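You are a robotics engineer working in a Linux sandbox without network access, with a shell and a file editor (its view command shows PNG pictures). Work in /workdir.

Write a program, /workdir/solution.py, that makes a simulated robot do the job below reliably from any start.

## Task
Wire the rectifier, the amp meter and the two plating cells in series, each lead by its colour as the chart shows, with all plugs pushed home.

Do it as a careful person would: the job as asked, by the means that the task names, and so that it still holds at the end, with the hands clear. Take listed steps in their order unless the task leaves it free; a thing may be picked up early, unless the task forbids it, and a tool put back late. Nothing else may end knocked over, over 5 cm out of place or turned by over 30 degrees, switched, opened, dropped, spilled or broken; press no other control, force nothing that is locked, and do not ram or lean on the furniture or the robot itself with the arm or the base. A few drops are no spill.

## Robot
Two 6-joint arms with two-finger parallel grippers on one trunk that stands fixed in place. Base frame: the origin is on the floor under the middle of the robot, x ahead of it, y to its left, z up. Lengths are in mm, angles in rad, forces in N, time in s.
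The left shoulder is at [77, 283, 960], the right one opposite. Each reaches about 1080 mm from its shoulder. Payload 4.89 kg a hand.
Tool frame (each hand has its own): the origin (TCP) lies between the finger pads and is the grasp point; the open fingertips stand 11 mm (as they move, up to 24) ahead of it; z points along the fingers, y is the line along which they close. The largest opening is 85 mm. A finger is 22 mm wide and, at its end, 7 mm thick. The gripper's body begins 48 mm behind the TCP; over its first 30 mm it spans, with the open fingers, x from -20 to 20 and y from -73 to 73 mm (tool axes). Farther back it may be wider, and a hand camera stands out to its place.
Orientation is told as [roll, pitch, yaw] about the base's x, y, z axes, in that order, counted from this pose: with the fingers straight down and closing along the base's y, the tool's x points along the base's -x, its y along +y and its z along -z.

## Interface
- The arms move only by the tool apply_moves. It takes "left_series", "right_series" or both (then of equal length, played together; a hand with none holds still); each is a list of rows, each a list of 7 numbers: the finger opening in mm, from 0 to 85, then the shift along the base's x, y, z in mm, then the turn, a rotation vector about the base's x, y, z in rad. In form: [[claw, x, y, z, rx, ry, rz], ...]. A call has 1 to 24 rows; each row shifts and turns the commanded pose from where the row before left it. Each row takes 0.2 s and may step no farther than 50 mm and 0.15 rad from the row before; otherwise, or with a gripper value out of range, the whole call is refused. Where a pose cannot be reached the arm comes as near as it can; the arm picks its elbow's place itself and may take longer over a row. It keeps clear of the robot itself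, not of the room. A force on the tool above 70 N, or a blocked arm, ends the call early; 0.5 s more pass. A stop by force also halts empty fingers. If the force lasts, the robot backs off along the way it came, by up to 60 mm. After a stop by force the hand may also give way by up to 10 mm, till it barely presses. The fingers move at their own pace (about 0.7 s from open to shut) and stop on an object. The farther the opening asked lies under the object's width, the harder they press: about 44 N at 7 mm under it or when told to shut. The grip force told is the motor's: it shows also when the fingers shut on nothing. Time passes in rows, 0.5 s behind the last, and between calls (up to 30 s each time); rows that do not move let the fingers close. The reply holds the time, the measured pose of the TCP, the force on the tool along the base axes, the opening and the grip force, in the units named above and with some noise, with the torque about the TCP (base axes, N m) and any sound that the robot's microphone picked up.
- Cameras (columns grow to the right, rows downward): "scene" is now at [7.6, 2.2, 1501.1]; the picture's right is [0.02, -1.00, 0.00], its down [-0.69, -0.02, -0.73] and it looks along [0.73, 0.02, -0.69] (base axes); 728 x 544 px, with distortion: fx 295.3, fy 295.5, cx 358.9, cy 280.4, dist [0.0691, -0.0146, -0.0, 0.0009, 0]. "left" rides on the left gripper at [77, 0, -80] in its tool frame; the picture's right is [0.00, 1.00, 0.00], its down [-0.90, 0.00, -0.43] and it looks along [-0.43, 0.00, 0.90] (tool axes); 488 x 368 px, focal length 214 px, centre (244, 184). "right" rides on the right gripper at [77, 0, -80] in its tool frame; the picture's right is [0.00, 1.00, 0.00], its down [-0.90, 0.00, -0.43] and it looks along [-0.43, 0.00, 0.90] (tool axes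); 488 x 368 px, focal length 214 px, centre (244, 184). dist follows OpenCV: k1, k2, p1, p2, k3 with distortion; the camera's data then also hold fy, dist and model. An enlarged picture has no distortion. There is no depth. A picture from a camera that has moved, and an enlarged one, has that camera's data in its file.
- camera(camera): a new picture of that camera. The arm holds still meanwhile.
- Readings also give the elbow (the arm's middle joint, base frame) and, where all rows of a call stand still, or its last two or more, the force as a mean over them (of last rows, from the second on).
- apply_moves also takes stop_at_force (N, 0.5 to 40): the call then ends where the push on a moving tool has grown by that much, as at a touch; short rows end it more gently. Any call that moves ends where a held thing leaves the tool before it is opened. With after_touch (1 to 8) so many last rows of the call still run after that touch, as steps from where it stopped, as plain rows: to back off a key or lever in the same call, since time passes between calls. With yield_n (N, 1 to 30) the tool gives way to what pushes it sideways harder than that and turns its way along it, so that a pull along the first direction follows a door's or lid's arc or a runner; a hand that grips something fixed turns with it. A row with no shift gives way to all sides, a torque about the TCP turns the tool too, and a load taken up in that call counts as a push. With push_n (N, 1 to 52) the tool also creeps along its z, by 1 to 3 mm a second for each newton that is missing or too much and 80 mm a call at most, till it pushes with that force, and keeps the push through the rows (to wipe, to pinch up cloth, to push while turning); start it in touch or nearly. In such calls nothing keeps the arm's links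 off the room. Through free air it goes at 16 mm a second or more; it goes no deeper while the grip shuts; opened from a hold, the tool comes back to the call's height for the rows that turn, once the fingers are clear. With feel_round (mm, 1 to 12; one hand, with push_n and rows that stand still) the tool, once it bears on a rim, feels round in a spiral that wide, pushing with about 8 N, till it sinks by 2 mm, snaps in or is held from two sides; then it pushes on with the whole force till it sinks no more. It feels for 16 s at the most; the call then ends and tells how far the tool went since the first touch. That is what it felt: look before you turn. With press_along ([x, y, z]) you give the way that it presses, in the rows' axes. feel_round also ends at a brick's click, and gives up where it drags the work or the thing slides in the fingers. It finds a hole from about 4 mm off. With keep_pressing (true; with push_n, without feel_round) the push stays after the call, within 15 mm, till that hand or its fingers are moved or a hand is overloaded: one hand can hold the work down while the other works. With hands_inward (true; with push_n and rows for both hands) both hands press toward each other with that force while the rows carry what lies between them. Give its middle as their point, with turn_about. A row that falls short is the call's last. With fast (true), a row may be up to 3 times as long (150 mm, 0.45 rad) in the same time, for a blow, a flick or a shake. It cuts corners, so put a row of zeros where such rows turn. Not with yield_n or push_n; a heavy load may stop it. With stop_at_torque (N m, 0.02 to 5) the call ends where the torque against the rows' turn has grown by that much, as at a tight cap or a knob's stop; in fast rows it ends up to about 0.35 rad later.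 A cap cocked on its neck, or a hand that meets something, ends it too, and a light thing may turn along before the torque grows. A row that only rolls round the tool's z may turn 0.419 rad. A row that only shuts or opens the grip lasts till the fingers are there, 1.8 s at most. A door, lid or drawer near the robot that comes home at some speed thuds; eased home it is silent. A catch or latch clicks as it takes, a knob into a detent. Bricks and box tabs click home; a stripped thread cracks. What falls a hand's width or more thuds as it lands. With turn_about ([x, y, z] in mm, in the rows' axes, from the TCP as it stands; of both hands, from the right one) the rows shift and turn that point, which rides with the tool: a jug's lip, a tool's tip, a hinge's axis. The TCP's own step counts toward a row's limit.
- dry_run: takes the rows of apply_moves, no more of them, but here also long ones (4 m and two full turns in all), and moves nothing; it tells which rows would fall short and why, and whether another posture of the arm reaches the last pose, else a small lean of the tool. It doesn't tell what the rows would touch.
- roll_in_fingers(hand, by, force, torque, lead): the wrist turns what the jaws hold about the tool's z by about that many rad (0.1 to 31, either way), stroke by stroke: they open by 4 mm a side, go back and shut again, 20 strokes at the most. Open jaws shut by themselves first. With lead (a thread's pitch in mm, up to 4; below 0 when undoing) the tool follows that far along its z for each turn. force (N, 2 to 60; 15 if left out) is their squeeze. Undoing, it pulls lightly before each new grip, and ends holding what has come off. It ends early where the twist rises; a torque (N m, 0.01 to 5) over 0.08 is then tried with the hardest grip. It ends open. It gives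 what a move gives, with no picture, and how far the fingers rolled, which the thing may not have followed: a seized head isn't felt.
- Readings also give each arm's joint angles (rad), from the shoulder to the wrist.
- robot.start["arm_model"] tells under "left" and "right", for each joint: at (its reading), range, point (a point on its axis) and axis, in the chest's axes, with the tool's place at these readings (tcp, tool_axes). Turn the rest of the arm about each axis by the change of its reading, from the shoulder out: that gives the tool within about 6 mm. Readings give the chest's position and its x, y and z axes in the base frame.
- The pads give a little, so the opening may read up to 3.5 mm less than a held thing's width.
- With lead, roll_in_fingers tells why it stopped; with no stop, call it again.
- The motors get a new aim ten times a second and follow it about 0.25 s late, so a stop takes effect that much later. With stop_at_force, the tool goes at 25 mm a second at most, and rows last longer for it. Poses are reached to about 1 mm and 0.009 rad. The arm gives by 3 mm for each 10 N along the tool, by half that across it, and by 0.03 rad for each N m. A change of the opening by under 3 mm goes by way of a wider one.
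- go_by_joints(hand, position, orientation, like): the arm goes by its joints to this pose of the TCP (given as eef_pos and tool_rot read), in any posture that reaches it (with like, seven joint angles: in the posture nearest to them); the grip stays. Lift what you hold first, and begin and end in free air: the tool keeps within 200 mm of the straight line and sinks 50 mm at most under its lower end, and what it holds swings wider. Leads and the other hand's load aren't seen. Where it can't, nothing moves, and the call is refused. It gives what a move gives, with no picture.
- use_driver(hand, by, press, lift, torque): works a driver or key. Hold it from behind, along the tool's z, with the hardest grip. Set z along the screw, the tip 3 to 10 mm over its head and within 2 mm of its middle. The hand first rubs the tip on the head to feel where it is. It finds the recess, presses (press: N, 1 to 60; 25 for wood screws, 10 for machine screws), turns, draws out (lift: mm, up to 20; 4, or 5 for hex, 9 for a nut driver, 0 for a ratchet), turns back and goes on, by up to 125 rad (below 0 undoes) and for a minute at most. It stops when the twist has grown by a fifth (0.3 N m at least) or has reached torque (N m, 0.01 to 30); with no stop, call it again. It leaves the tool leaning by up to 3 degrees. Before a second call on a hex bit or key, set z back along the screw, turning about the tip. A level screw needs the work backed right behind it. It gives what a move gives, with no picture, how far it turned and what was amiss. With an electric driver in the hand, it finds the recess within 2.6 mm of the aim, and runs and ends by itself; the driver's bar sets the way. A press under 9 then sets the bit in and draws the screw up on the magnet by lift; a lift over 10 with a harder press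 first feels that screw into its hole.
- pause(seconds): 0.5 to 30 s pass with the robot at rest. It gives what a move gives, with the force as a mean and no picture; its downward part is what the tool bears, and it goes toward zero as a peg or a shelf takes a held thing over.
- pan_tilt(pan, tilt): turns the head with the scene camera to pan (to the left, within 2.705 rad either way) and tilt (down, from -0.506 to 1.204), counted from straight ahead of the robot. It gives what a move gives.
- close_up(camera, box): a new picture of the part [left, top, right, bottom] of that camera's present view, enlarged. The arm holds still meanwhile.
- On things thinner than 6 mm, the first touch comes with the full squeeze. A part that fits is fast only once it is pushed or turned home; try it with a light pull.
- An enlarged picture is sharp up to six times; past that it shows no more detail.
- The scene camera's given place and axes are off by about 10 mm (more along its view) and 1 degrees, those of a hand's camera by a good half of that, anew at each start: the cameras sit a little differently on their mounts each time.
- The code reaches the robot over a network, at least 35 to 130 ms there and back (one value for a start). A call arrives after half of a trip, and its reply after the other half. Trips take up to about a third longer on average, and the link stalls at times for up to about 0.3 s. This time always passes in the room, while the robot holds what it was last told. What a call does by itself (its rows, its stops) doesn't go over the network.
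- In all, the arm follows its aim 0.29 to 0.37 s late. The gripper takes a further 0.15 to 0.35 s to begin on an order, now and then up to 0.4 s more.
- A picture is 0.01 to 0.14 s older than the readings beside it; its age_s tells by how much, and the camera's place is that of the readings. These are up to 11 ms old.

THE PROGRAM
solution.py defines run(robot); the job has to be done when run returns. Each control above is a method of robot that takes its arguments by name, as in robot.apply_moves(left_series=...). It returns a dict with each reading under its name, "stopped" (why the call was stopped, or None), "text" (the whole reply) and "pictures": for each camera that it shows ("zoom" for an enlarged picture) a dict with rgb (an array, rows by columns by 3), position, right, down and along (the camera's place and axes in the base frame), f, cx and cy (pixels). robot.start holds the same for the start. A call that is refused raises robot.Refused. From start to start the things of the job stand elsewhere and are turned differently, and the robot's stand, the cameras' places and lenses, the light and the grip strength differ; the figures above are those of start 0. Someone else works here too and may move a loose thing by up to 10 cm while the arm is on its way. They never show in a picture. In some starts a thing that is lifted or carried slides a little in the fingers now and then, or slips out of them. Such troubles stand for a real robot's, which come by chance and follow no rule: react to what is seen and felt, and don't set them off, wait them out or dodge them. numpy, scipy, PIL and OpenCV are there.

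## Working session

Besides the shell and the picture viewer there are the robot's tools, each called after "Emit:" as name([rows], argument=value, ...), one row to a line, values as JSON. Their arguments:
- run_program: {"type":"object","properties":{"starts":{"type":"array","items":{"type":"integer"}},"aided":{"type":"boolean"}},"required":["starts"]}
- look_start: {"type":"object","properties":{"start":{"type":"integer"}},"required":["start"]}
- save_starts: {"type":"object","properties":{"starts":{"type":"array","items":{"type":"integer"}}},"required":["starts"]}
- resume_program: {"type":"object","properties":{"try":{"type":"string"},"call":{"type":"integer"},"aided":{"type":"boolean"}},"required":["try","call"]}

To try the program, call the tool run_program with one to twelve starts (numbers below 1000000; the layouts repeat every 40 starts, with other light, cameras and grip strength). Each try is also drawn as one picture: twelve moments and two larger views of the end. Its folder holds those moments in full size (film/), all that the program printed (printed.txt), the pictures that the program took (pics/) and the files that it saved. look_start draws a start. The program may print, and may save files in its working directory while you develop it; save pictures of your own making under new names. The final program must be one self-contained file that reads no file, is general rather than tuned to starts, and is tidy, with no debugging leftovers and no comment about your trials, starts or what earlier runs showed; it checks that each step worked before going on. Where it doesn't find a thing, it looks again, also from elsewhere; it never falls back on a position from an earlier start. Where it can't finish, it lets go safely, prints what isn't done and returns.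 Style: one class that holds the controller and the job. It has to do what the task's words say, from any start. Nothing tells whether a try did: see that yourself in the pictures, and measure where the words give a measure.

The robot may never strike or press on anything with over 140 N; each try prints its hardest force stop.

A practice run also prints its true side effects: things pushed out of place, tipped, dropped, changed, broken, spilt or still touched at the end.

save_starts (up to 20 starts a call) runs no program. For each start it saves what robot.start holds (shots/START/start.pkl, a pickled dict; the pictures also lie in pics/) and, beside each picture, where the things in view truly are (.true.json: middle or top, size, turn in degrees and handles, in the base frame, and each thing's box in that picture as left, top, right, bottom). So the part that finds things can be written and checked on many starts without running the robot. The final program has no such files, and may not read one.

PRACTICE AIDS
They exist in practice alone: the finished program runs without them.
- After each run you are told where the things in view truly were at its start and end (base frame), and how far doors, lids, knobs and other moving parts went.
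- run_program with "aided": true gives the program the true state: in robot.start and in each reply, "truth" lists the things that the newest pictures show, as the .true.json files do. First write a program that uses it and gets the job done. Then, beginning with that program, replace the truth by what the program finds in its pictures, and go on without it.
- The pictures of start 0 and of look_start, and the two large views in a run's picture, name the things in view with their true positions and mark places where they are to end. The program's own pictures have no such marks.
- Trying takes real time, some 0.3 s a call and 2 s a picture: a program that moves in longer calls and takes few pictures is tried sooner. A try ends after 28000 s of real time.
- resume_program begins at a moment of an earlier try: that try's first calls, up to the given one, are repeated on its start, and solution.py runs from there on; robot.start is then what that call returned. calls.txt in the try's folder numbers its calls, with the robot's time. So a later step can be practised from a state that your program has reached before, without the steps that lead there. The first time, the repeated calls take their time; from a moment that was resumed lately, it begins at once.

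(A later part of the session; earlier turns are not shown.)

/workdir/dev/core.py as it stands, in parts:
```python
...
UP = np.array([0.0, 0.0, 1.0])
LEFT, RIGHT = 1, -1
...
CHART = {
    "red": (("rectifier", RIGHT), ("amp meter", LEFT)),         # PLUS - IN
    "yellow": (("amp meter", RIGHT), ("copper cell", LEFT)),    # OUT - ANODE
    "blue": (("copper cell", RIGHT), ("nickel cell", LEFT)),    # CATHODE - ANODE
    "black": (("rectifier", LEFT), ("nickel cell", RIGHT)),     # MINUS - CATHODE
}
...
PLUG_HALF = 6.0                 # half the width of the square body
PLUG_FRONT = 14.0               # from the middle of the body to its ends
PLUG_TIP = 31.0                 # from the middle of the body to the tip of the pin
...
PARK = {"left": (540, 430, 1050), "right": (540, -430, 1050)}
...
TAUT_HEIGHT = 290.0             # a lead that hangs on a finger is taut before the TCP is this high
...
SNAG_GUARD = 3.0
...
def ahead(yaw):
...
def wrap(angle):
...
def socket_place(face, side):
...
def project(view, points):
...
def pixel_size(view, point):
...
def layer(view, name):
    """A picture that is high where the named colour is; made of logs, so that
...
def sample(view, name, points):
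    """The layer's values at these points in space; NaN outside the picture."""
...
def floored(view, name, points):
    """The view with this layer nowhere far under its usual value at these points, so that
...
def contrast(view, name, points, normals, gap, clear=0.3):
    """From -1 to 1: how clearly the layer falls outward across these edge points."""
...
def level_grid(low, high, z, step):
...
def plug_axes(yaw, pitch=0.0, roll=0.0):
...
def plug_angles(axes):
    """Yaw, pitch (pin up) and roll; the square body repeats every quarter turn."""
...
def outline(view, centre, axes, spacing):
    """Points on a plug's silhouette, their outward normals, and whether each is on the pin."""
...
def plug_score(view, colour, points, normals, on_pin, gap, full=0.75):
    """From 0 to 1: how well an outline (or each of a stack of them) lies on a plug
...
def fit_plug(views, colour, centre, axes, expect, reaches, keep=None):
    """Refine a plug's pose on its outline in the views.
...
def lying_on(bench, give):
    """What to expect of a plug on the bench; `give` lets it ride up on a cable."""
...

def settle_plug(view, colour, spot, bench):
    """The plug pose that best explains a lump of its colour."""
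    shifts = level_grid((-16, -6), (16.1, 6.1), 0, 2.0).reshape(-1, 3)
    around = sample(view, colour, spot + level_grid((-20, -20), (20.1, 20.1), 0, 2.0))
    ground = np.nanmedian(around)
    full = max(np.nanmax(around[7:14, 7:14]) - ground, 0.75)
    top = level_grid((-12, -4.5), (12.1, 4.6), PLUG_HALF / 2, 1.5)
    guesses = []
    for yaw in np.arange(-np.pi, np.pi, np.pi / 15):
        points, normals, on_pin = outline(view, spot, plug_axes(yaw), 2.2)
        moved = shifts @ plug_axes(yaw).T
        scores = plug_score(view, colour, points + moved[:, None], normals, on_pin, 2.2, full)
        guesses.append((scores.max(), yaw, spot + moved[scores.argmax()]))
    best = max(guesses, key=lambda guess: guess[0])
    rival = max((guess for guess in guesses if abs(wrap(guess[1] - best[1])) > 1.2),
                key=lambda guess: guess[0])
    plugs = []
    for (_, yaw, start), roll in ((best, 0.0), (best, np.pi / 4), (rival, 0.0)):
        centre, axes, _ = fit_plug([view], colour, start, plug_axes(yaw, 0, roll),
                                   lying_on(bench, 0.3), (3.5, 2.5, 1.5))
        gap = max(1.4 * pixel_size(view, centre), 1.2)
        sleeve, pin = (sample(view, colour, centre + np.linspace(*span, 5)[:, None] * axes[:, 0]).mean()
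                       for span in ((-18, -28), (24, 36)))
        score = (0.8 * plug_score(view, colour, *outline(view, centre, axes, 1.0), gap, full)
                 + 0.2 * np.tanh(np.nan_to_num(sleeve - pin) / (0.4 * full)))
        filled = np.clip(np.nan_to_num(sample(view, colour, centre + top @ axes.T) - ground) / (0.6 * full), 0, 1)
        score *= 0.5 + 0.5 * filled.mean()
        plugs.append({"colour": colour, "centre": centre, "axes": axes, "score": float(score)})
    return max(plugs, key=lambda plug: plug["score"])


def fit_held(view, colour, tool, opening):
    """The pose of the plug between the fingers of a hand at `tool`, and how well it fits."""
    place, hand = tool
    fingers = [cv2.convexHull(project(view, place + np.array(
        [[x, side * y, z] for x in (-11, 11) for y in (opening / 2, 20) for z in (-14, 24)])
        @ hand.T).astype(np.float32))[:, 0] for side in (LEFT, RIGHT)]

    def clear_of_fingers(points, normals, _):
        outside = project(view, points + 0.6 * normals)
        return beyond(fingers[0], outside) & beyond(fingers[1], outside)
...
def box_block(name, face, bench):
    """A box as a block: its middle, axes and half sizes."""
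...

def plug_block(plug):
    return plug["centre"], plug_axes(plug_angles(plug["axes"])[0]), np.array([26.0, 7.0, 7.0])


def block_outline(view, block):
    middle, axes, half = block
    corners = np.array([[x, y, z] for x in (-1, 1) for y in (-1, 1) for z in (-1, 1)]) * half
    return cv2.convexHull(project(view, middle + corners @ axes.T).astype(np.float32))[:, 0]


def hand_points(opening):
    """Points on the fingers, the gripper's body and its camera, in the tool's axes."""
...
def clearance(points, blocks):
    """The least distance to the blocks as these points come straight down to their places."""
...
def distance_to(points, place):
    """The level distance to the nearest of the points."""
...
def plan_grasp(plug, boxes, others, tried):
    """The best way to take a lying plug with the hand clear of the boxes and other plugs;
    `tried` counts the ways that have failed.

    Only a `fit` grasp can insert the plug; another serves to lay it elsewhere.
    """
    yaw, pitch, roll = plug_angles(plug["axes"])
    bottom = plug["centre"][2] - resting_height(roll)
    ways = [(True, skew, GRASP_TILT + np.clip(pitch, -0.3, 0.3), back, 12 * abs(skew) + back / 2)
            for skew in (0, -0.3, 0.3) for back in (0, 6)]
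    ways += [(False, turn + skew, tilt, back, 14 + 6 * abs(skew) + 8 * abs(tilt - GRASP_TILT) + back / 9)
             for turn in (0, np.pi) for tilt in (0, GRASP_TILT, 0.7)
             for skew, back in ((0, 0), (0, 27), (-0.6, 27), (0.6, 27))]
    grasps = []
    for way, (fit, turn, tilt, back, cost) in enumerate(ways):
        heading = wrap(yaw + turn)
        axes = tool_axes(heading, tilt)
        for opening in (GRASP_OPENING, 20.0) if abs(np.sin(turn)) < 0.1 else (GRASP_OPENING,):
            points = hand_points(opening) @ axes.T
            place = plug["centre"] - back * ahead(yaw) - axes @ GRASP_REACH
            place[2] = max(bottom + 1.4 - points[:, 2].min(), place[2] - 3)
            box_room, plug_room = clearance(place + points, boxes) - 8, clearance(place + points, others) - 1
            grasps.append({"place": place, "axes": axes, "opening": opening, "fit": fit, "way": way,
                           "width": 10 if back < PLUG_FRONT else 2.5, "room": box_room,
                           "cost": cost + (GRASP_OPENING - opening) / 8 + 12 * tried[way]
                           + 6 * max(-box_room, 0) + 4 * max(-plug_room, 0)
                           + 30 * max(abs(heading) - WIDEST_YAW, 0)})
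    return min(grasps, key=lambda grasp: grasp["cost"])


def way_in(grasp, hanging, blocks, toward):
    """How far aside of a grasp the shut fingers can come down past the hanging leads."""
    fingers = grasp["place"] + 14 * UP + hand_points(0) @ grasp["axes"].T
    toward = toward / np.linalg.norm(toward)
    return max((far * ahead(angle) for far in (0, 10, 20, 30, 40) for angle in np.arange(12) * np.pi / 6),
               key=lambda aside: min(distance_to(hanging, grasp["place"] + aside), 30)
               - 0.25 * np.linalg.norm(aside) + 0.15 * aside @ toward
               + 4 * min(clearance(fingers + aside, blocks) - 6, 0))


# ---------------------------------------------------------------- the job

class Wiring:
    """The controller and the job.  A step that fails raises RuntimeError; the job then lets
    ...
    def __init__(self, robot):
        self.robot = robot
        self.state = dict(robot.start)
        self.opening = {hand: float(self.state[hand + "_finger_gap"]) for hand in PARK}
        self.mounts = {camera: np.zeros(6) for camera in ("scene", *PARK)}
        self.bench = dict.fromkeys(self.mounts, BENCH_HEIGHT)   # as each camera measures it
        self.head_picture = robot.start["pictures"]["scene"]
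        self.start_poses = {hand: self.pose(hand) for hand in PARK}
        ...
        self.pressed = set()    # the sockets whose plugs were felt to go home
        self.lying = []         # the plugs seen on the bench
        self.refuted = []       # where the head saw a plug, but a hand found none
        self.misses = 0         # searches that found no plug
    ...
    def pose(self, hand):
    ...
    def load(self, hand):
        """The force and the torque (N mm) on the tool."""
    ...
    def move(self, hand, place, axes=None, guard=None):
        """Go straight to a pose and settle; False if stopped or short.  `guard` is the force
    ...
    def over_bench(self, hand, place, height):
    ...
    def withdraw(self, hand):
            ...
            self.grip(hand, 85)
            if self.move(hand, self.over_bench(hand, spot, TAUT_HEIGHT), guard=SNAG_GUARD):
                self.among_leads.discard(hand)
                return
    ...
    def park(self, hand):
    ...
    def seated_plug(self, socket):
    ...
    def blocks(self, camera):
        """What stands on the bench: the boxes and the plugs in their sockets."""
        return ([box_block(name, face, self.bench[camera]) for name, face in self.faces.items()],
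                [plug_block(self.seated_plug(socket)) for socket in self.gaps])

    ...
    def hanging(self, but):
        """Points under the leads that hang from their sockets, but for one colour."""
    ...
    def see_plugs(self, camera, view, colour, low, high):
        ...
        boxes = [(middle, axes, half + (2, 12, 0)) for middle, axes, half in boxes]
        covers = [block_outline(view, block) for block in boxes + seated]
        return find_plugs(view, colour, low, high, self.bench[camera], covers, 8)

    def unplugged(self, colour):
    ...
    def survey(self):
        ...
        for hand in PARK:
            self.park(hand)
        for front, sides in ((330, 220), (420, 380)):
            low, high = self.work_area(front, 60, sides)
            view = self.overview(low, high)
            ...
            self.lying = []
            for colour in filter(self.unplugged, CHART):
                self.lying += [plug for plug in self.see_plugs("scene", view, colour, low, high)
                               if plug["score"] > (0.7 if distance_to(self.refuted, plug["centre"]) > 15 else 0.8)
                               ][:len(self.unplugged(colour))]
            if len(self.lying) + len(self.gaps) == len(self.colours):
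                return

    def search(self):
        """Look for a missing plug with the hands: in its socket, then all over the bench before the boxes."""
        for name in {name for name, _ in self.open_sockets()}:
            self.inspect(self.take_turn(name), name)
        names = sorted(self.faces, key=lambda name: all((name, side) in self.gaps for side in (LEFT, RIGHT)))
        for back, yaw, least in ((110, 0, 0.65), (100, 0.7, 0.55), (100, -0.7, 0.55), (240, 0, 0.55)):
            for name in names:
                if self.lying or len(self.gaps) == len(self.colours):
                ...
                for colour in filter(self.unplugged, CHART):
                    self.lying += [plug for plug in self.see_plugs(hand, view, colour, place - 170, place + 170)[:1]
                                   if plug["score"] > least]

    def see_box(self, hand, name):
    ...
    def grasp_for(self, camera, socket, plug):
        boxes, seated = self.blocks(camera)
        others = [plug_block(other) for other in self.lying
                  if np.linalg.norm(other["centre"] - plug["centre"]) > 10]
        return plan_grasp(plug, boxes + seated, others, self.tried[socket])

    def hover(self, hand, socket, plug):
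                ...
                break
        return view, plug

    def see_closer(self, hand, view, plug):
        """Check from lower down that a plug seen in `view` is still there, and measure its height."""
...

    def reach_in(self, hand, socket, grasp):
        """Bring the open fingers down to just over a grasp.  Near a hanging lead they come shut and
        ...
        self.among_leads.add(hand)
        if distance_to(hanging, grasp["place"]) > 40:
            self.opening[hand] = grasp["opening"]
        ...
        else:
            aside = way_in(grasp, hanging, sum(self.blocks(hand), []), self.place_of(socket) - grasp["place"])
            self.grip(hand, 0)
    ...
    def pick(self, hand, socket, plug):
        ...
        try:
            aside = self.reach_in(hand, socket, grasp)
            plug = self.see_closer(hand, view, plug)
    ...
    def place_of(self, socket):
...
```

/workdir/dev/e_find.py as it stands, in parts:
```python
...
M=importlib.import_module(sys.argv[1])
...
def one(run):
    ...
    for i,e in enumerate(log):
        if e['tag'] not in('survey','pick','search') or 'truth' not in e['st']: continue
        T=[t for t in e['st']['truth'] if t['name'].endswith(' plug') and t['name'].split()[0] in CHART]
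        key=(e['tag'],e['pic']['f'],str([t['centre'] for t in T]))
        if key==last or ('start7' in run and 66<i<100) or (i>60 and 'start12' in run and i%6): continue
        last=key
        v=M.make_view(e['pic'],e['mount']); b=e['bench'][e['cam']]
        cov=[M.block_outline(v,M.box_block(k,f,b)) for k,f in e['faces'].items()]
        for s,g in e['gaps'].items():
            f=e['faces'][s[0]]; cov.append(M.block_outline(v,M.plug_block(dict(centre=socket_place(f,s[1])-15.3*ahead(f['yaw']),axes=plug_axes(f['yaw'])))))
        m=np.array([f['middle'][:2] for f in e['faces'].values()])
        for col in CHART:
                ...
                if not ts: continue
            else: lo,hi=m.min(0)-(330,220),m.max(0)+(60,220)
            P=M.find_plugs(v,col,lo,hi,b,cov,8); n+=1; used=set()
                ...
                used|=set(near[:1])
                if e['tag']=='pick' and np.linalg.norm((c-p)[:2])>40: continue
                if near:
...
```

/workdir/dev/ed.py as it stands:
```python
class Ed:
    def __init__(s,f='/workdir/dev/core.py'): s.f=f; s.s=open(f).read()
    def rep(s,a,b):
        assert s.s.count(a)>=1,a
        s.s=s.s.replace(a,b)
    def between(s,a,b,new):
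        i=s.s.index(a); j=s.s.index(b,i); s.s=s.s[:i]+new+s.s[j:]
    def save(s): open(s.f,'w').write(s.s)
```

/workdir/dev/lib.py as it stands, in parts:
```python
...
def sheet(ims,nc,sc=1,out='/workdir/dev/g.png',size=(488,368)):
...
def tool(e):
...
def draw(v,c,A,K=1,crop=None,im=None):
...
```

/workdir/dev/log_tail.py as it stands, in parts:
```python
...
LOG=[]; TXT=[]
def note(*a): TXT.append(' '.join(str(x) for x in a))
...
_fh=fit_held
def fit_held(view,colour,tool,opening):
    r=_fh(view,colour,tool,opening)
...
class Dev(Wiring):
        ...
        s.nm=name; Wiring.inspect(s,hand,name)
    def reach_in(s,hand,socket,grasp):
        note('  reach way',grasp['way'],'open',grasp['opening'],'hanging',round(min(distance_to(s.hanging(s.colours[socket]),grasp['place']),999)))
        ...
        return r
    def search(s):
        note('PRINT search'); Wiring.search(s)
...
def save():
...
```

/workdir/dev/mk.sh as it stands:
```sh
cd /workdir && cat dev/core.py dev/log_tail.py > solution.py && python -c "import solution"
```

View /workdir/dev/g.png

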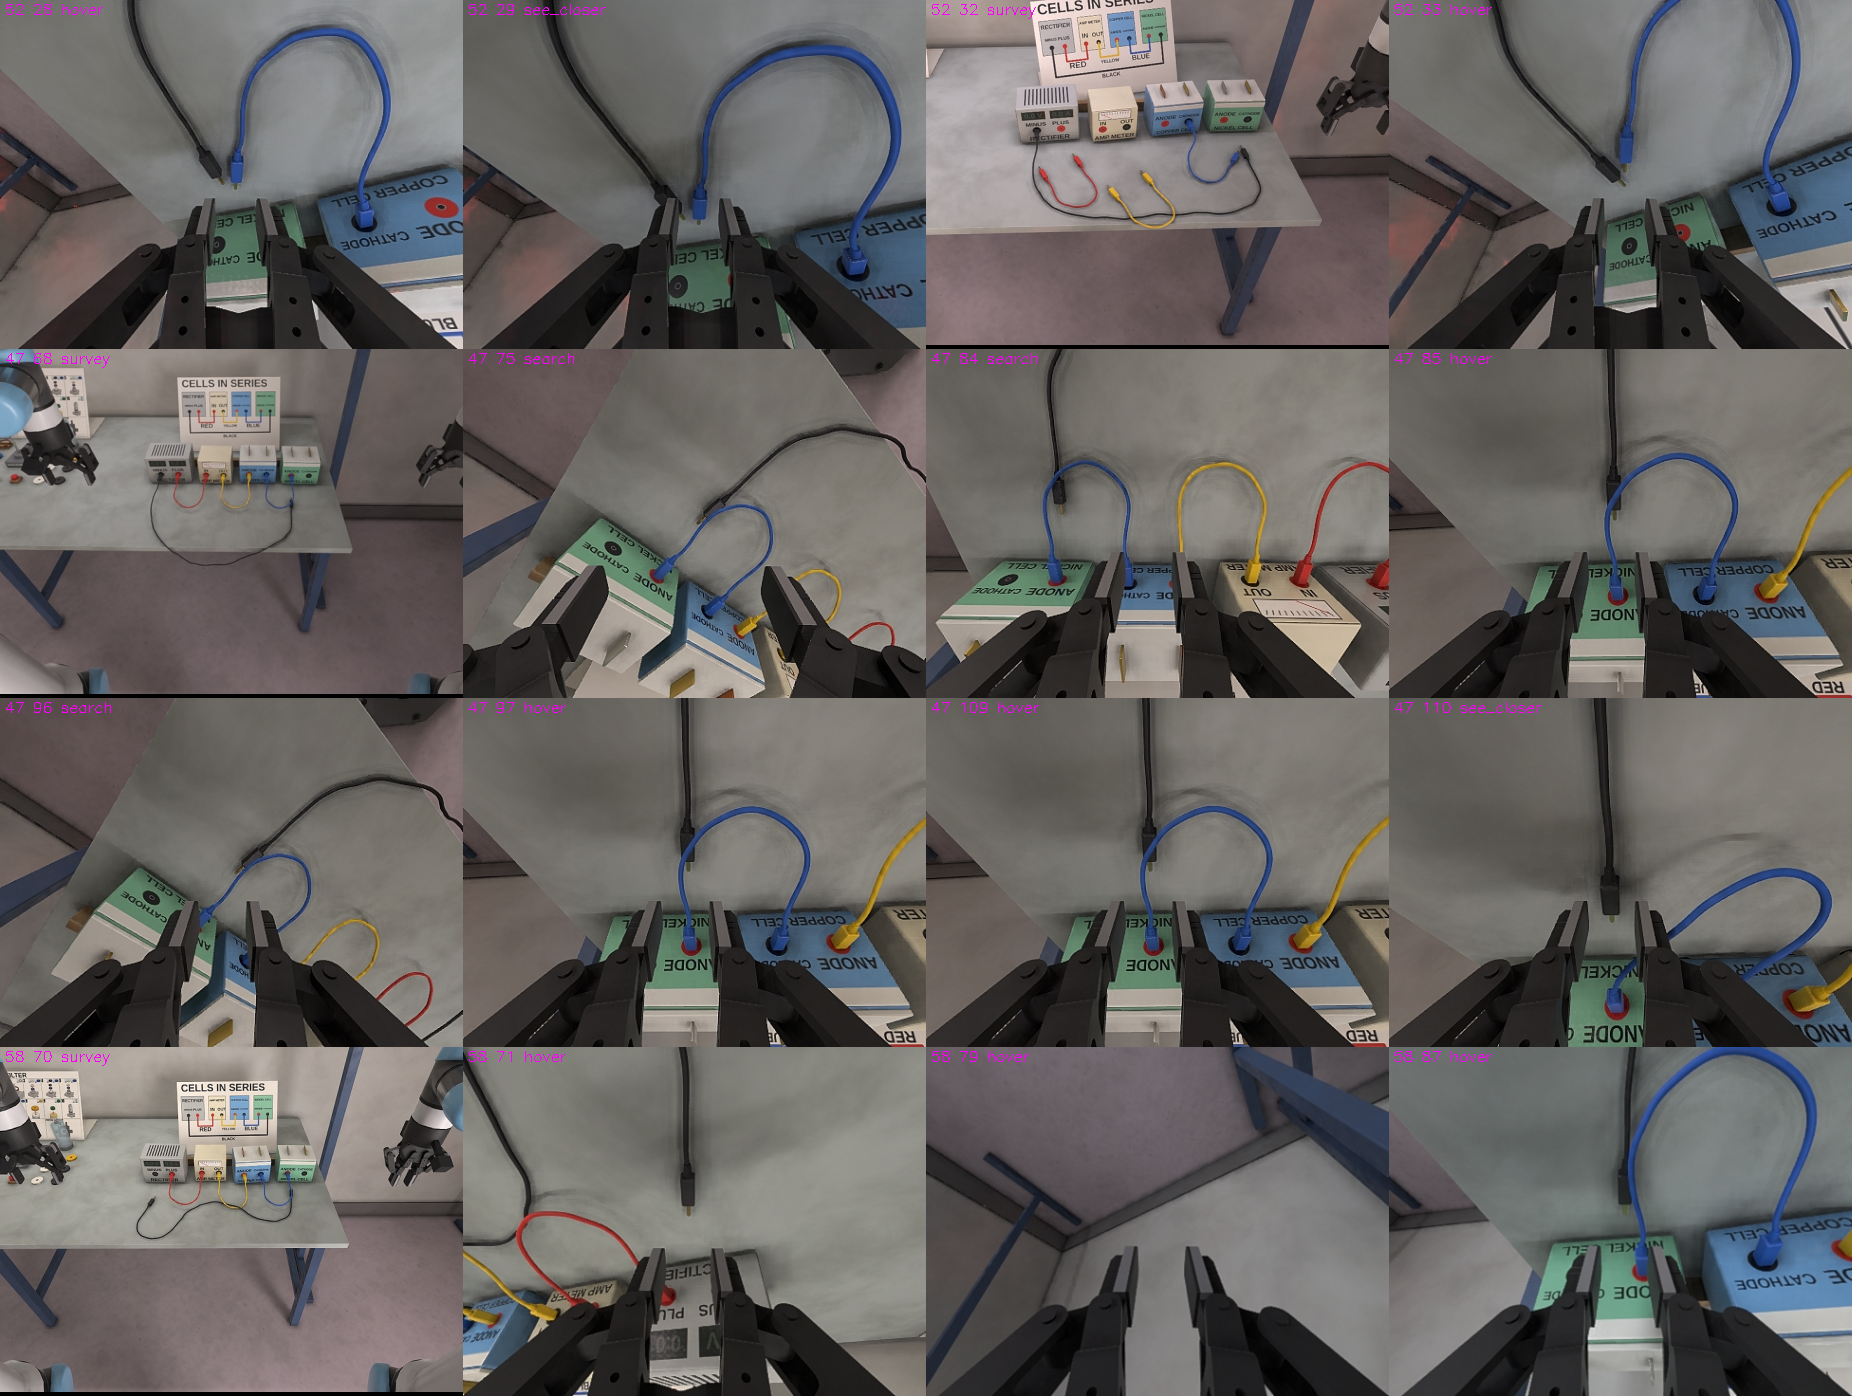

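```bash
cd /workdir/dev; cat > e1.py <<'E'
from ed import Ed
e=Ed()
e.between('def settle_plug(','def fit_held(','''def settle_plug(view, colour, spot, bench):
    """The plug pose that best explains a lump of its colour."""
    around = spot + level_grid((-20, -20), (20.1, 20.1), 0, 2.0)
    grounds = {name: np.nanmedian(sample(view, name, around)) for name in CHART}
    full = max(np.nanmax(sample(view, colour, around[7:14, 7:14])) - grounds[colour], 0.75)
    shifts = level_grid((-16, -6), (16.1, 6.1), 0, 2.0).reshape(-1, 3)
    guesses = []
    for yaw in np.arange(-np.pi, np.pi, np.pi / 15):
        points, normals, on_pin = outline(view, spot, plug_axes(yaw), 2.2)
        moved = shifts @ plug_axes(yaw).T
        scores = plug_score(view, colour, points + moved[:, None], normals, on_pin, 2.2, full)
        guesses.append((scores.max(), yaw, spot + moved[scores.argmax()]))
    best = max(guesses, key=lambda guess: guess[0])
    rival = max((guess for guess in guesses if abs(wrap(guess[1] - best[1])) > 1.2),
                key=lambda guess: guess[0])
    plugs = []
    for (_, yaw, start), roll in ((best, 0.0), (best, np.pi / 4), (rival, 0.0)):
        centre, axes, _ = fit_plug([view], colour, start, plug_axes(yaw, 0, roll),
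                                   lying_on(bench, 0.3), (3.5, 2.5, 1.5))
        plugs.append({"colour": colour, "centre": centre, "axes": axes,
                      "score": plug_likeness(view, colour, centre, axes, grounds, full)})
    return max(plugs, key=lambda plug: plug["score"])


def plug_likeness(view, colour, centre, axes, grounds, full):
    """From 0 to 1: how well a plug at this pose explains the picture: its edges, its pin, its
    sleeve and its filled body.  What another lead hides is left out, up to a third."""
    def rise(name, points):
        return np.nan_to_num(sample(view, name, points) - grounds[name])

    def mean_in_sight(values, points):
        other = np.max([rise(name, points) for name in CHART if name != colour], 0)
        in_sight = (other < 0.3) | (rise(colour, points) > 0.6 * full)
        return values[in_sight].sum() / max(in_sight.sum(), 0.67 * values.size)

    gap = max(1.4 * pixel_size(view, centre), 1.2)
    points, normals, on_pin = outline(view, centre, axes, 1.0)
    body, out = points[~on_pin], normals[~on_pin]
    edges = mean_in_sight(contrast(view, colour, body, out, gap, 0.4 * full), body - gap * out)
    pin = contrast(view, "brass", points[on_pin], normals[on_pin], gap).mean() if on_pin.any() else 0
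    behind, before = (rise(colour, centre + np.linspace(*span, 5)[:, None] * axes[:, 0]).mean()
                      for span in ((-18, -28), (24, 36)))
    top = centre + level_grid((-12, -4.5), (12.1, 4.6), PLUG_HALF / 2, 1.5) @ axes.T
    filled = mean_in_sight(np.clip(rise(colour, top) / (0.6 * full), 0, 1), top)
    return float((0.64 * edges + 0.16 * pin + 0.2 * np.tanh((behind - before) / (0.4 * full))) * (1 + filled) / 2)


''')
e.between('def plug_block(','def block_outline(','''def plug_blocks(plug):
    """A plug as two blocks: its body, and its pin and sleeve."""
    axes = plug_axes(plug_angles(plug["axes"])[0])
    return [(plug["centre"], axes, np.array(half)) for half in ((PLUG_FRONT, 6.5, 7.0), (PLUG_TIP, 3.0, 4.0))]


def finger_blocks(place, axes, opening):
    return [(place + axes @ (0, side * (opening / 2 + 16), -12), axes, np.array([13, 17, 37]))
            for side in (LEFT, RIGHT)]


''')
e.rep('[plug_block(self.seated_plug(socket)) for socket in self.gaps])','[block for socket in self.gaps for block in plug_blocks(self.seated_plug(socket))])')
e.rep('''        others = [plug_block(other) for other in self.lying
                  if np.linalg.norm(other["centre"] - plug["centre"]) > 10]
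''','''        others = [block for other in self.lying if np.linalg.norm(other["centre"] - plug["centre"]) > 10
                  for block in plug_blocks(other)]
''')
e.rep('''        covers = [block_outline(view, block) for block in boxes + seated]
''','''        fingers = finger_blocks(*self.pose(camera), self.opening[camera]) if camera in PARK else []
        covers = [block_outline(view, block) for block in boxes + seated + fingers]
''')
e.rep('4 * max(-plug_room, 0)','3 * max(-plug_room, 0)')
e.between('def way_in(','# ---------------------------------------------------------------- the job','''def overhang(hanging, place, plug, aside=0.0):
    """By how much the fingers at `place` and the plug's pin are too near the hanging leads."""
    pin = min(distance_to(hanging, plug["centre"] + aside + far * plug["axes"][:, 0]) for far in (15, PLUG_TIP))
    return max(32 - distance_to(hanging, place + aside), 20 - pin)


def way_out(grasp, plug, hanging, blocks, toward):
    """The level step from a grasp to where the fingers and the plug are clear of the hanging leads."""
    fingers = grasp["place"] + 14 * UP + hand_points(0) @ grasp["axes"].T
    toward = toward / np.linalg.norm(toward)
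    return min((far * ahead(angle) for far in (0, 10, 20, 30, 40) for angle in np.arange(12) * np.pi / 6),
               key=lambda aside: max(overhang(hanging, grasp["place"], plug, aside), 0)
               + 0.25 * np.linalg.norm(aside) - 0.1 * aside @ toward
               + 4 * max(6 - clearance(fingers + aside, blocks), 0))


''')
e.rep('def reach_in(self, hand, socket, grasp):','def reach_in(self, hand, socket, plug, grasp):')
e.rep('self.reach_in(hand, socket, grasp)','self.reach_in(hand, socket, plug, grasp)')
e.rep('if distance_to(hanging, grasp["place"]) > 40:','if overhang(hanging, grasp["place"], plug) < -8:')
e.rep('aside = way_in(grasp, hanging, sum(self.blocks(hand), []), self.place_of(socket) - grasp["place"])',
      'aside = way_out(grasp, plug, hanging, sum(self.blocks(hand), []), self.place_of(socket) - grasp["place"])')
e.rep('''            if self.move(hand, self.over_bench(hand, spot, TAUT_HEIGHT), guard=SNAG_GUARD):
''','''            self.move(hand, self.over_bench(hand, spot - 50 * ahead(0), TAUT_HEIGHT), guard=SNAG_GUARD)
            if not self.state["stopped"]:
''')
e.rep('''        for front, sides in ((330, 220), (420, 380)):''','''        for front, sides, least in ((330, 220, 0.73), (400, 330, 0.78)):''')
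e.between('            self.lying = []\n            for colour in filter','    def search(','''            for colour in filter(self.unplugged, CHART):
                self.note_plugs([plug for plug in self.see_plugs("scene", view, colour, low, high) if plug["score"]
                                 > (least if distance_to(self.refuted, plug["centre"]) > 15 else 0.82)])
            if len(self.lying) + len(self.gaps) == len(self.colours):
                return

    def note_plugs(self, plugs):
        """Add these to the lying plugs, as far as they are new and their lead still lacks one."""
        for plug in plugs:
            known = [lying["centre"] for lying in self.lying if lying["colour"] == plug["colour"]]
            if len(known) < len(self.unplugged(plug["colour"])) and distance_to(known, plug["centre"]) > 15:
                self.lying.append(plug)

''')
e.rep('''            self.park(hand)
        for front, sides, least''','''            self.park(hand)
        self.lying = []
        for front, sides, least''')
e.rep('''                    self.lying += [plug for plug in self.see_plugs(hand, view, colour, place - 170, place + 170)[:1]
                                   if plug["score"] > least]
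''','''                    self.note_plugs([plug for plug in self.see_plugs(hand, view, colour, place - 170, place + 170)
                                     if plug["score"] > least])
''')
e.rep('''                break
        return view, plug
''','''                break
        for other in self.lying:
            if np.linalg.norm(other["centre"] - plug["centre"]) < 55:
                seen = settle_plug(view, other["colour"], other["centre"], self.bench[hand])
                other.update(seen if seen["score"] > 0.7 else {})
        return view, plug
''')
e.save()
e=Ed('/workdir/dev/log_tail.py')
e.between("    def reach_in(","    def search(","""    def reach_in(s,hand,socket,plug,grasp):
        o=overhang(s.hanging(s.colours[socket]),grasp['place'],plug)
        note('  reach way',grasp['way'],'open',grasp['opening'],'score',round(plug['score'],2),'overhang',round(max(o,-999)))
        r=Wiring.reach_in(s,hand,socket,plug,grasp)
        if o>=-8: note('  UNDER',round(o),'aside',r.round(),'call',s.n,'pic',len(LOG))
        return r
""")
e.save()
e=Ed('/workdir/dev/e_find.py')
e.rep("        if e['tag'] not in","        if e['tag']=='hover': e['tag']='pick'\n        if e['tag'] not in")
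e.rep("M.box_block(k,f,b)) for","(lambda m,a,h:(m,a,h+(2,12,0)))(*M.box_block(k,f,b))) for")
e.rep("cov.append(M.block_outline(v,M.plug_block(dict(centre=socket_place(f,s[1])-15.3*ahead(f['yaw']),axes=plug_axes(f['yaw'])))))","cov+=[M.block_outline(v,bl) for bl in M.plug_blocks(dict(centre=socket_place(f,s[1])-15.3*ahead(f['yaw']),axes=plug_axes(f['yaw'])))]")
e.rep("        m=np.array(","        if e['cam']!='scene': cov+=[M.block_outline(v,bl) for bl in M.finger_blocks(*tool(e),e['st'][e['cam']+'_finger_gap'])]\n        m=np.array(")
e.rep("            else: lo,hi=m","            elif e['tag']=='search': p=tool(e)[0]; lo,hi=p-170,p+170\n            else: lo,hi=m")
e.rep("if e['tag']=='pick' and np.linalg.norm((c-p)[:2])>40: continue","if e['tag']=='pick' and np.linalg.norm((c-p)[:2])>40 or e['tag']=='search' and np.abs((c-p)[:2]).max()>160: continue")
e.rep("'start7' in run","'013_start7' in run")
e.save()
E
python e1.py; sh mk.sh; time python e_find.py core '../runs/015_*' '../runs/013_start7' '../runs/013_start8' '../runs/013_start3' 2>&1 | cut -c1-760
```

```text
s per search 0.3993129806151105
survey true 413 pct [0.   0.71 0.88 0.91 0.92] [('bla', 0, '/013_7', 64, 0), ('bla', 0, '/013_7', 66, 0), ('bla', 0, '015_47', 28, 0), ('bla', 0, '015_47', 35, 0), ('bla', 0, '015_47', 36, 0), ('bla', 0, '015_47', 43, 0), ('bla', 0, '015_47', 44, 0), ('bla', 0, '015_47', 51, 0), ('bla', 0, '015_47', 52, 0), ('bla', 0, '015_47', 59, 0), ('bla', 0, '015_47', 60, 0), ('bla', 0, '015_47', 67, 0)]
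survey ghost 251 pct [0.   0.   0.41 0.67 0.73] [('yel', 0.76, '015_58', 34, [688.0, -51.0]), ('yel', 0.76, '015_58', 35, [875.0, -91.0]), ('bla', 0.75, '015_58', 64, [731.0, -64.0]), ('bla', 0.73, '015_58', 43, [549.0, -269.0]), ('bla', 0.73, '015_58', 83, [549.0, -269.0]), ('bla', 0.73, '015_58', 78, [549.0, -269.0]), ('bla', 0.73, '015_58', 70, [549.0, -269.0]), ('bla', 0.73, '015_58', 51, [549.0, -269.0]), ('bla', 0.73, '015_58', 35, [549.0, -269.0]), ('bla', 0.72, '015_58', 59, [548.0, -269.0]), ('bla', 0.72, '015_58', 27, [549.0, -269.0]), ('bla', 0.72, '015_58', 13, [549.0, -269.0])]
pick true 82 pct [0.   0.81 0.91 0.95 0.95] [('blu', 0, '015_43', 67, 0), ('bla', 0, '015_47', 85, 0), ('bla', 0, '015_47', 97, 0), ('bla', 0, '015_47', 109, 0), ('bla', 0.66, '015_58', 87, 4), ('bla', 0.76, '015_41', 14, 0), ('bla', 0.8, '/013_3', 63, 1), ('bla', 0.81, '/013_8', 29, 0), ('bla', 0.81, '015_47', 29, 0), ('bla', 0.81, '/013_8', 38, 0), ('blu', 0.85, '015_51', 21, 0), ('yel', 0.85, '015_41', 42, 1)]
pick ghost 85 pct [0.   0.   0.   0.   0.48] [('blu', 0.81, '015_43', 67, [669.0, -104.0]), ('bla', 0.49, '015_47', 109, [762.0, -132.0]), ('bla', 0.47, '015_41', 69, [778.0, -463.0]), ('bla', 0.44, '/013_7', 102, [723.0, -125.0]), ('bla', 0.42, '015_52', 14, [720.0, 209.0]), ('bla', 0.42, '015_47', 85, [753.0, -128.0]), ('bla', 0.41, '015_58', 87, [750.0, -242.0]), ('bla', 0.4, '015_51', 59, [698.0, -233.0]), ('red', 0, '/013_3', 14, 0), ('red', 0, '/013_3', 21, 0), ('blu', 0, '/013_3', 28, 0), ('blu', 0, '/013_3', 35, 0)]
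search true 5 pct [0.   0.   0.   0.53 0.81] [('bla', 0, '015_47', 71, 0), ('bla', 0, '015_47', 83, 0), ('bla', 0, '015_47', 92, 0), ('bla', 0, '015_47', 104, 0), ('bla', 0.88, '015_58', 86, 0)]
search ghost 5 pct [0.49 0.49 0.54 0.55 0.55] [('bla', 0.55, '015_47', 92, [762.0, -132.0]), ('bla', 0.54, '015_47', 104, [761.0, -132.0]), ('bla', 0.54, '015_47', 71, [762.0, -132.0]), ('bla', 0.5, '015_58', 86, [756.0, -243.0]), ('bla', 0.49, '015_47', 83, [752.0, -125.0])]
turned []
real	1m23.970s
user	2m23.207s
sys	0m1.869s
```

```bash
cd /workdir/dev; cp core.py core_v2.py; cat > e1.py <<'E'
from ed import Ed
e=Ed()
e.between('def floored(','def contrast(','''def without_others(view, colour, points):
    """The view with this colour's layer counted from its usual value at these points, and with the
    leads of other colours painted over by what lies beside them."""
    rises = {name: layer(view, name) - np.nanmedian(sample(view, name, points)) for name in CHART}
    own = np.fmax(rises.pop(colour), -0.1)
    covered = np.any([rise > (0.8 if name == "black" else 0.3) for name, rise in rises.items()], 0)
    clear = cv2.erode((~covered | (own > 0.5)).astype(np.float32), np.ones((3, 3)))
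    blur = 2.2 / pixel_size(view, points.reshape(-1, 3).mean(0))
    fill = cv2.GaussianBlur(own * clear, (0, 0), blur) / (cv2.GaussianBlur(clear, (0, 0), blur) + 0.01)
    return dict(view, layers=dict(view["layers"], **{colour: np.where(clear > 0, own, fill)}))


''')
e.rep('''    flat = sample(view, colour, grid)
    if np.isnan(flat).all():
        return []
    view, flat = floored(view, colour, grid), np.fmax(flat, np.nanmedian(flat))
''','''    if np.isnan(sample(view, colour, grid)).all():
        return []
    view = without_others(view, colour, grid)
    flat = np.fmax(sample(view, colour, grid), 0)
''')
e.rep('view = floored(view, colour, level_grid','view = without_others(view, colour, level_grid')
e.rep('''    grounds = {name: np.nanmedian(sample(view, name, around)) for name in CHART}
    full = max(np.nanmax(sample(view, colour, around[7:14, 7:14])) - grounds[colour], 0.75)
''','''    ground = np.nanmedian(sample(view, colour, around))
    full = max(np.nanmax(sample(view, colour, around[7:14, 7:14])) - ground, 0.75)
''')
e.rep('axes, grounds, full)','axes, ground, full)')
e.between('''    """From 0 to 1: how well a plug at this pose''','def fit_held(','''    """From 0 to 1: how well a plug at this pose explains the picture, with its edges, its
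    sleeve and its filled body."""
    gap = max(1.4 * pixel_size(view, centre), 1.2)
    edges = plug_score(view, colour, *outline(view, centre, axes, 1.0), gap, full)
    behind, before = (sample(view, colour, centre + np.linspace(*span, 5)[:, None] * axes[:, 0]).mean()
                      for span in ((-18, -28), (24, 36)))
    top = sample(view, colour, centre + level_grid((-12, -4.5), (12.1, 4.6), PLUG_HALF / 2, 1.5) @ axes.T)
    filled = np.clip(np.nan_to_num(top - ground) / (0.6 * full), 0, 1).mean()
    return float((0.8 * edges + 0.2 * np.tanh(np.nan_to_num(behind - before) / (0.4 * full))) * (1 + filled) / 2)


''')
e.save()
E
python e1.py; time python e_find.py core '../runs/015_*' '../runs/013_start7' '../runs/013_start8' '../runs/013_start3' 2>&1 | cut -c1-760
cat > x.py <<'E'
from lib import *
log=load('../runs/015_start47'); ims=[]
for i in (28,71,85,97):
    e=log[i]; v=view(e); c=np.array([774.5,-131,746]); v=without_others(v,'black',c+level_grid((-60,-60),(60,60),0,2))
    ims.append((draw(v,c,plug_axes(0),4,400),i))
    l=layer(v,'black'); m=project(v,c); t=cv2.getRectSubPix(np.clip((l+.3)*130,0,255).astype(np.uint8),(100,100),tuple(map(float,m)))
    ims.append((cv2.cvtColor(t,cv2.COLOR_GRAY2RGB),i))
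sheet(ims,8,1,size=(230,230))
E
python x.py
```

```text
s per search 0.40150907643823575
survey true 413 pct [0.   0.72 0.88 0.91 0.92] [('bla', 0, '/013_7', 64, 0), ('bla', 0, '/013_7', 66, 0), ('bla', 0, '015_47', 28, 0), ('bla', 0, '015_47', 36, 0), ('bla', 0, '015_47', 44, 0), ('bla', 0, '015_47', 52, 0), ('bla', 0, '015_47', 60, 0), ('bla', 0, '015_47', 68, 0), ('bla', 0, '015_47', 80, 0), ('bla', 0, '015_47', 89, 0), ('bla', 0, '015_47', 101, 0), ('bla', 0, '015_58', 35, 0)]
survey ghost 251 pct [0.   0.   0.44 0.65 0.71] [('bla', 0.77, '015_58', 64, [729.0, -67.0]), ('bla', 0.72, '015_58', 51, [549.0, -270.0]), ('bla', 0.72, '015_58', 59, [549.0, -270.0]), ('bla', 0.72, '015_58', 83, [550.0, -270.0]), ('bla', 0.72, '015_58', 78, [728.0, -67.0]), ('bla', 0.71, '015_58', 43, [549.0, -270.0]), ('bla', 0.71, '015_58', 35, [549.0, -270.0]), ('bla', 0.71, '015_58', 70, [549.0, -270.0]), ('bla', 0.7, '015_58', 69, [549.0, -270.0]), ('bla', 0.7, '015_58', 13, [549.0, -270.0]), ('bla', 0.7, '015_58', 27, [549.0, -270.0]), ('bla', 0.69, '015_58', 82, [549.0, -270.0])]
pick true 82 pct [0.43 0.8  0.91 0.94 0.95] [('yel', 0, '/013_8', 52, 0), ('blu', 0, '015_43', 67, 0), ('bla', 0.69, '015_47', 109, -1), ('bla', 0.7, '/013_7', 102, 0), ('bla', 0.73, '015_47', 97, 0), ('bla', 0.76, '015_41', 14, 0), ('bla', 0.76, '015_47', 85, 0), ('blu', 0.78, '/013_3', 35, -1), ('bla', 0.8, '/013_3', 63, 1), ('bla', 0.81, '/013_8', 29, 0), ('bla', 0.81, '/013_8', 38, 0), ('bla', 0.81, '015_47', 29, 0)]
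pick ghost 85 pct [0.   0.   0.   0.   0.63] [('blu', 0.76, '015_43', 67, [669.0, -105.0]), ('yel', 0.65, '/013_8', 52, [611.0, 158.0]), ('yel', 0.63, '015_58', 28, [734.0, 14.0]), ('bla', 0.48, '015_58', 60, [545.0, -266.0]), ('bla', 0.47, '015_41', 69, [778.0, -463.0]), ('bla', 0.45, '/013_7', 102, [754.0, -129.0]), ('bla', 0.42, '015_52', 14, [720.0, 209.0]), ('bla', 0.41, '015_58', 87, [774.0, -247.0]), ('red', 0, '/013_3', 14, 0), ('red', 0, '/013_3', 21, 0), ('blu', 0, '/013_3', 28, 0), ('blu', 0, '/013_3', 35, 0)]
search true 5 pct [0.58 0.59 0.62 0.74 0.81] [('bla', 0.58, '015_47', 104, 4), ('bla', 0.6, '015_47', 83, -6), ('bla', 0.62, '015_47', 71, -6), ('bla', 0.62, '015_47', 92, 4), ('bla', 0.83, '015_58', 86, 0)]
search ghost 5 pct [0.   0.   0.   0.29 0.45] [('bla', 0.49, '015_58', 86, [786.0, -249.0]), ('bla', 0, '015_47', 71, 0), ('bla', 0, '015_47', 83, 0), ('bla', 0, '015_47', 92, 0), ('bla', 0, '015_47', 104, 0)]
turned []
real	1m20.518s
user	2m21.722s
sys	0m1.422s
```

View /workdir/dev/g.png

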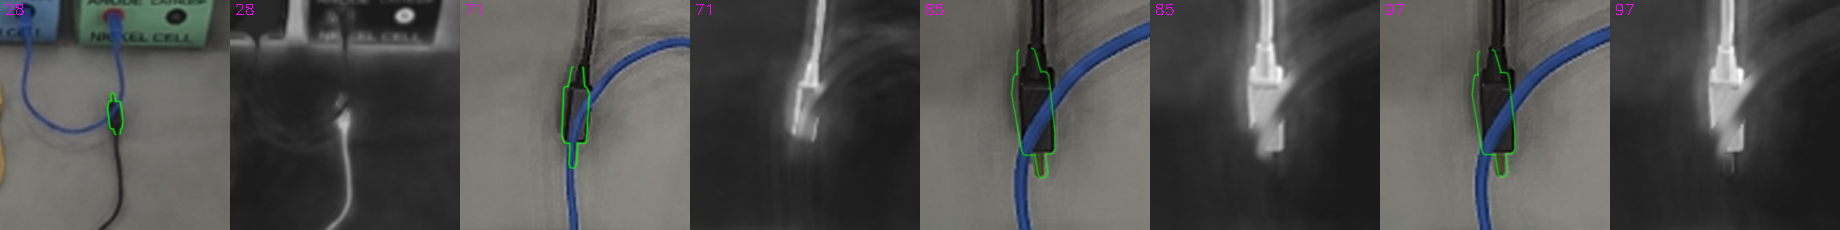

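```bash
cd /workdir; ls; ls dev; ls runs | tail -30; wc -l dev/core.py; cat dev/mk.sh; cat dev/log_tail.py
```

```text
dev
pics
runs
shots
solution.py
start0
ba0.py
base.py
chk.py
core.py
core_v1.py
core_v2.py
e1.py
e_find.py
e_held.py
e_plugs.py
e_seat.py
e_tune.py
e_tune2.py
ed.py
g.png
grid.py
lay.py
lib.py
log_tail.py
m0.png
m1.png
m2.png
mk.sh
mont.py
plug0.py
plugs_part.py
show.py
splay.py
t_collect.py
t_hook.py
t_lift.py
t_seat.py
x.py
008_start3
008_start6
009_start0
009_start1
010_start1
010_start10
010_start3
010_start6
011_start1
012_start0
012_start1
012_start2
012_start4
012_start5
012_start6
013_start10
013_start11
013_start12
013_start3
013_start7
013_start8
013_start9
014_start12
015_start41
015_start43
015_start47
015_start51
015_start52
015_start58
016_start41
1357 dev/core.py
cd /workdir && cat dev/core.py dev/log_tail.py > solution.py && python -c "import solution"

# ---- dev logging
import pickle, inspect, time
np.set_printoptions(precision=2,suppress=True,linewidth=200)
LOG=[]; TXT=[]
def note(*a): TXT.append(' '.join(str(x) for x in a))
_fs=seated_gap
def seated_gap(view,colour,socket,yaw):
    r=_fs(view,colour,socket,yaw)
    if r<99: note('  seated',colour,f"gap {r:.1f}")
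    return r
_fh=fit_held
def fit_held(view,colour,tool,opening):
    r=_fh(view,colour,tool,opening)
    note('  held',colour,'gap',opening,'at',(r[0]-tool[0])@tool[1],'ang',np.degrees(plug_angles(tool_axes(0,GRASP_TILT)@tool[1].T@r[1])).round(1),f'q {r[2].mean():.2f}')
    return r
class Dev(Wiring):
    n=0
    def call(s,control,**a):
        r=Wiring.call(s,control,**a); s.n+=1
        if r.get('stopped'): note('  STOP call',s.n,[f.function for f in inspect.stack()[2:7]],r['stopped'][:90])
        for k in r:
            if 'reach' in k: note('  REACH',s.n,[f.function for f in inspect.stack()[3:6]],r[k])
        t=r.get('text','')
        if 'heard' in t: note('  call',s.n,t[t.index('heard'):].split('\n')[0][:60])
        return r
    def look(s,camera,points=None):
        v=Wiring.look(s,camera,points); box=None
        fn=[f.function for f in inspect.stack()[1:4]]
        LOG.append(dict(tag=(fn[0] if fn[0]!='overview' else fn[1]),n=s.n,cam=camera,box=box,pic=v['picture'],mount=s.mounts[camera].copy(),bench=dict(s.bench),colour=getattr(s,'col',None),gaps=dict(s.gaps),name=getattr(s,'nm',None),faces={k:dict(middle=f['middle'],yaw=f['yaw']) for k,f in s.faces.items()},st={k:x for k,x in s.state.items() if k not in('pictures','arm_model','text')}))
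        return v
    def trace(s,hand,depth,push,side,bend,snapped,oy,oz):
        note(f'    d {depth:5.1f} off {oy:4.1f} {oz:4.1f} push {push:5.1f} side {side.round(1)} bend {bend.round()}','SNAP' if snapped else '')
    def inspect(s,hand,name):
        s.nm=name; Wiring.inspect(s,hand,name)
    def reach_in(s,hand,socket,plug,grasp):
        o=overhang(s.hanging(s.colours[socket]),grasp['place'],plug)
        note('  reach way',grasp['way'],'open',grasp['opening'],'score',round(plug['score'],2),'overhang',round(max(o,-999)))
        r=Wiring.reach_in(s,hand,socket,plug,grasp)
        if o>=-8: note('  UNDER',round(o),'aside',r.round(),'call',s.n,'pic',len(LOG))
        return r
    def search(s):
        note('PRINT search'); Wiring.search(s)
    def survey(s):
        Wiring.survey(s); note('survey pic',len(LOG)-1,[(p['colour'][:3],round(p['score'],2)) for p in s.lying],'seated',len(s.gaps))
    def serve(s,socket,plug):
        s.col=s.colours[socket]
        note('serve',socket,s.col,'call',s.n,'pic',len(LOG),None if plug is None else (plug['centre'].round(),np.degrees(plug_angles(plug['axes'])).round(),{k:v for k,v in s.grasp_for('scene',socket,plug).items() if k in('opening','fit','way','cost')},round(s.awkwardness(socket,plug))))
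        Wiring.serve(s,socket,plug)
_print=print
def print(*a): note('PRINT',*a); _print(*a)
def save():
    open('trace.txt','w').write('\n'.join(TXT)+'\n')
    for e in LOG:
        p=dict(e['pic']); p['png']=cv2.imencode('.png',p.pop('rgb'))[1]; e['pic']=p
    pickle.dump(LOG,open('log.pkl','wb'))
WORST=False
def run(robot):
    w=Dev(robot)
    if WORST:
        def aw(socket,plug):
            colour=plug['colour']; other=next(end for end in CHART[colour] if end!=socket)
            short=colour!='black'; others=[l['centre'] for l in w.lying if l['colour']!=colour]
            course=np.vstack([w.course(end) for end in ((socket,other) if short else (socket,))])
            return Wiring.awkwardness(w,socket,plug)-(0 if short and other in w.gaps else 38*sum(nearness(course,c) for c in others))-(60 if short and other in w.gaps else 0)
        w.awkwardness=aw
    try: w.run()
    finally: save()
```

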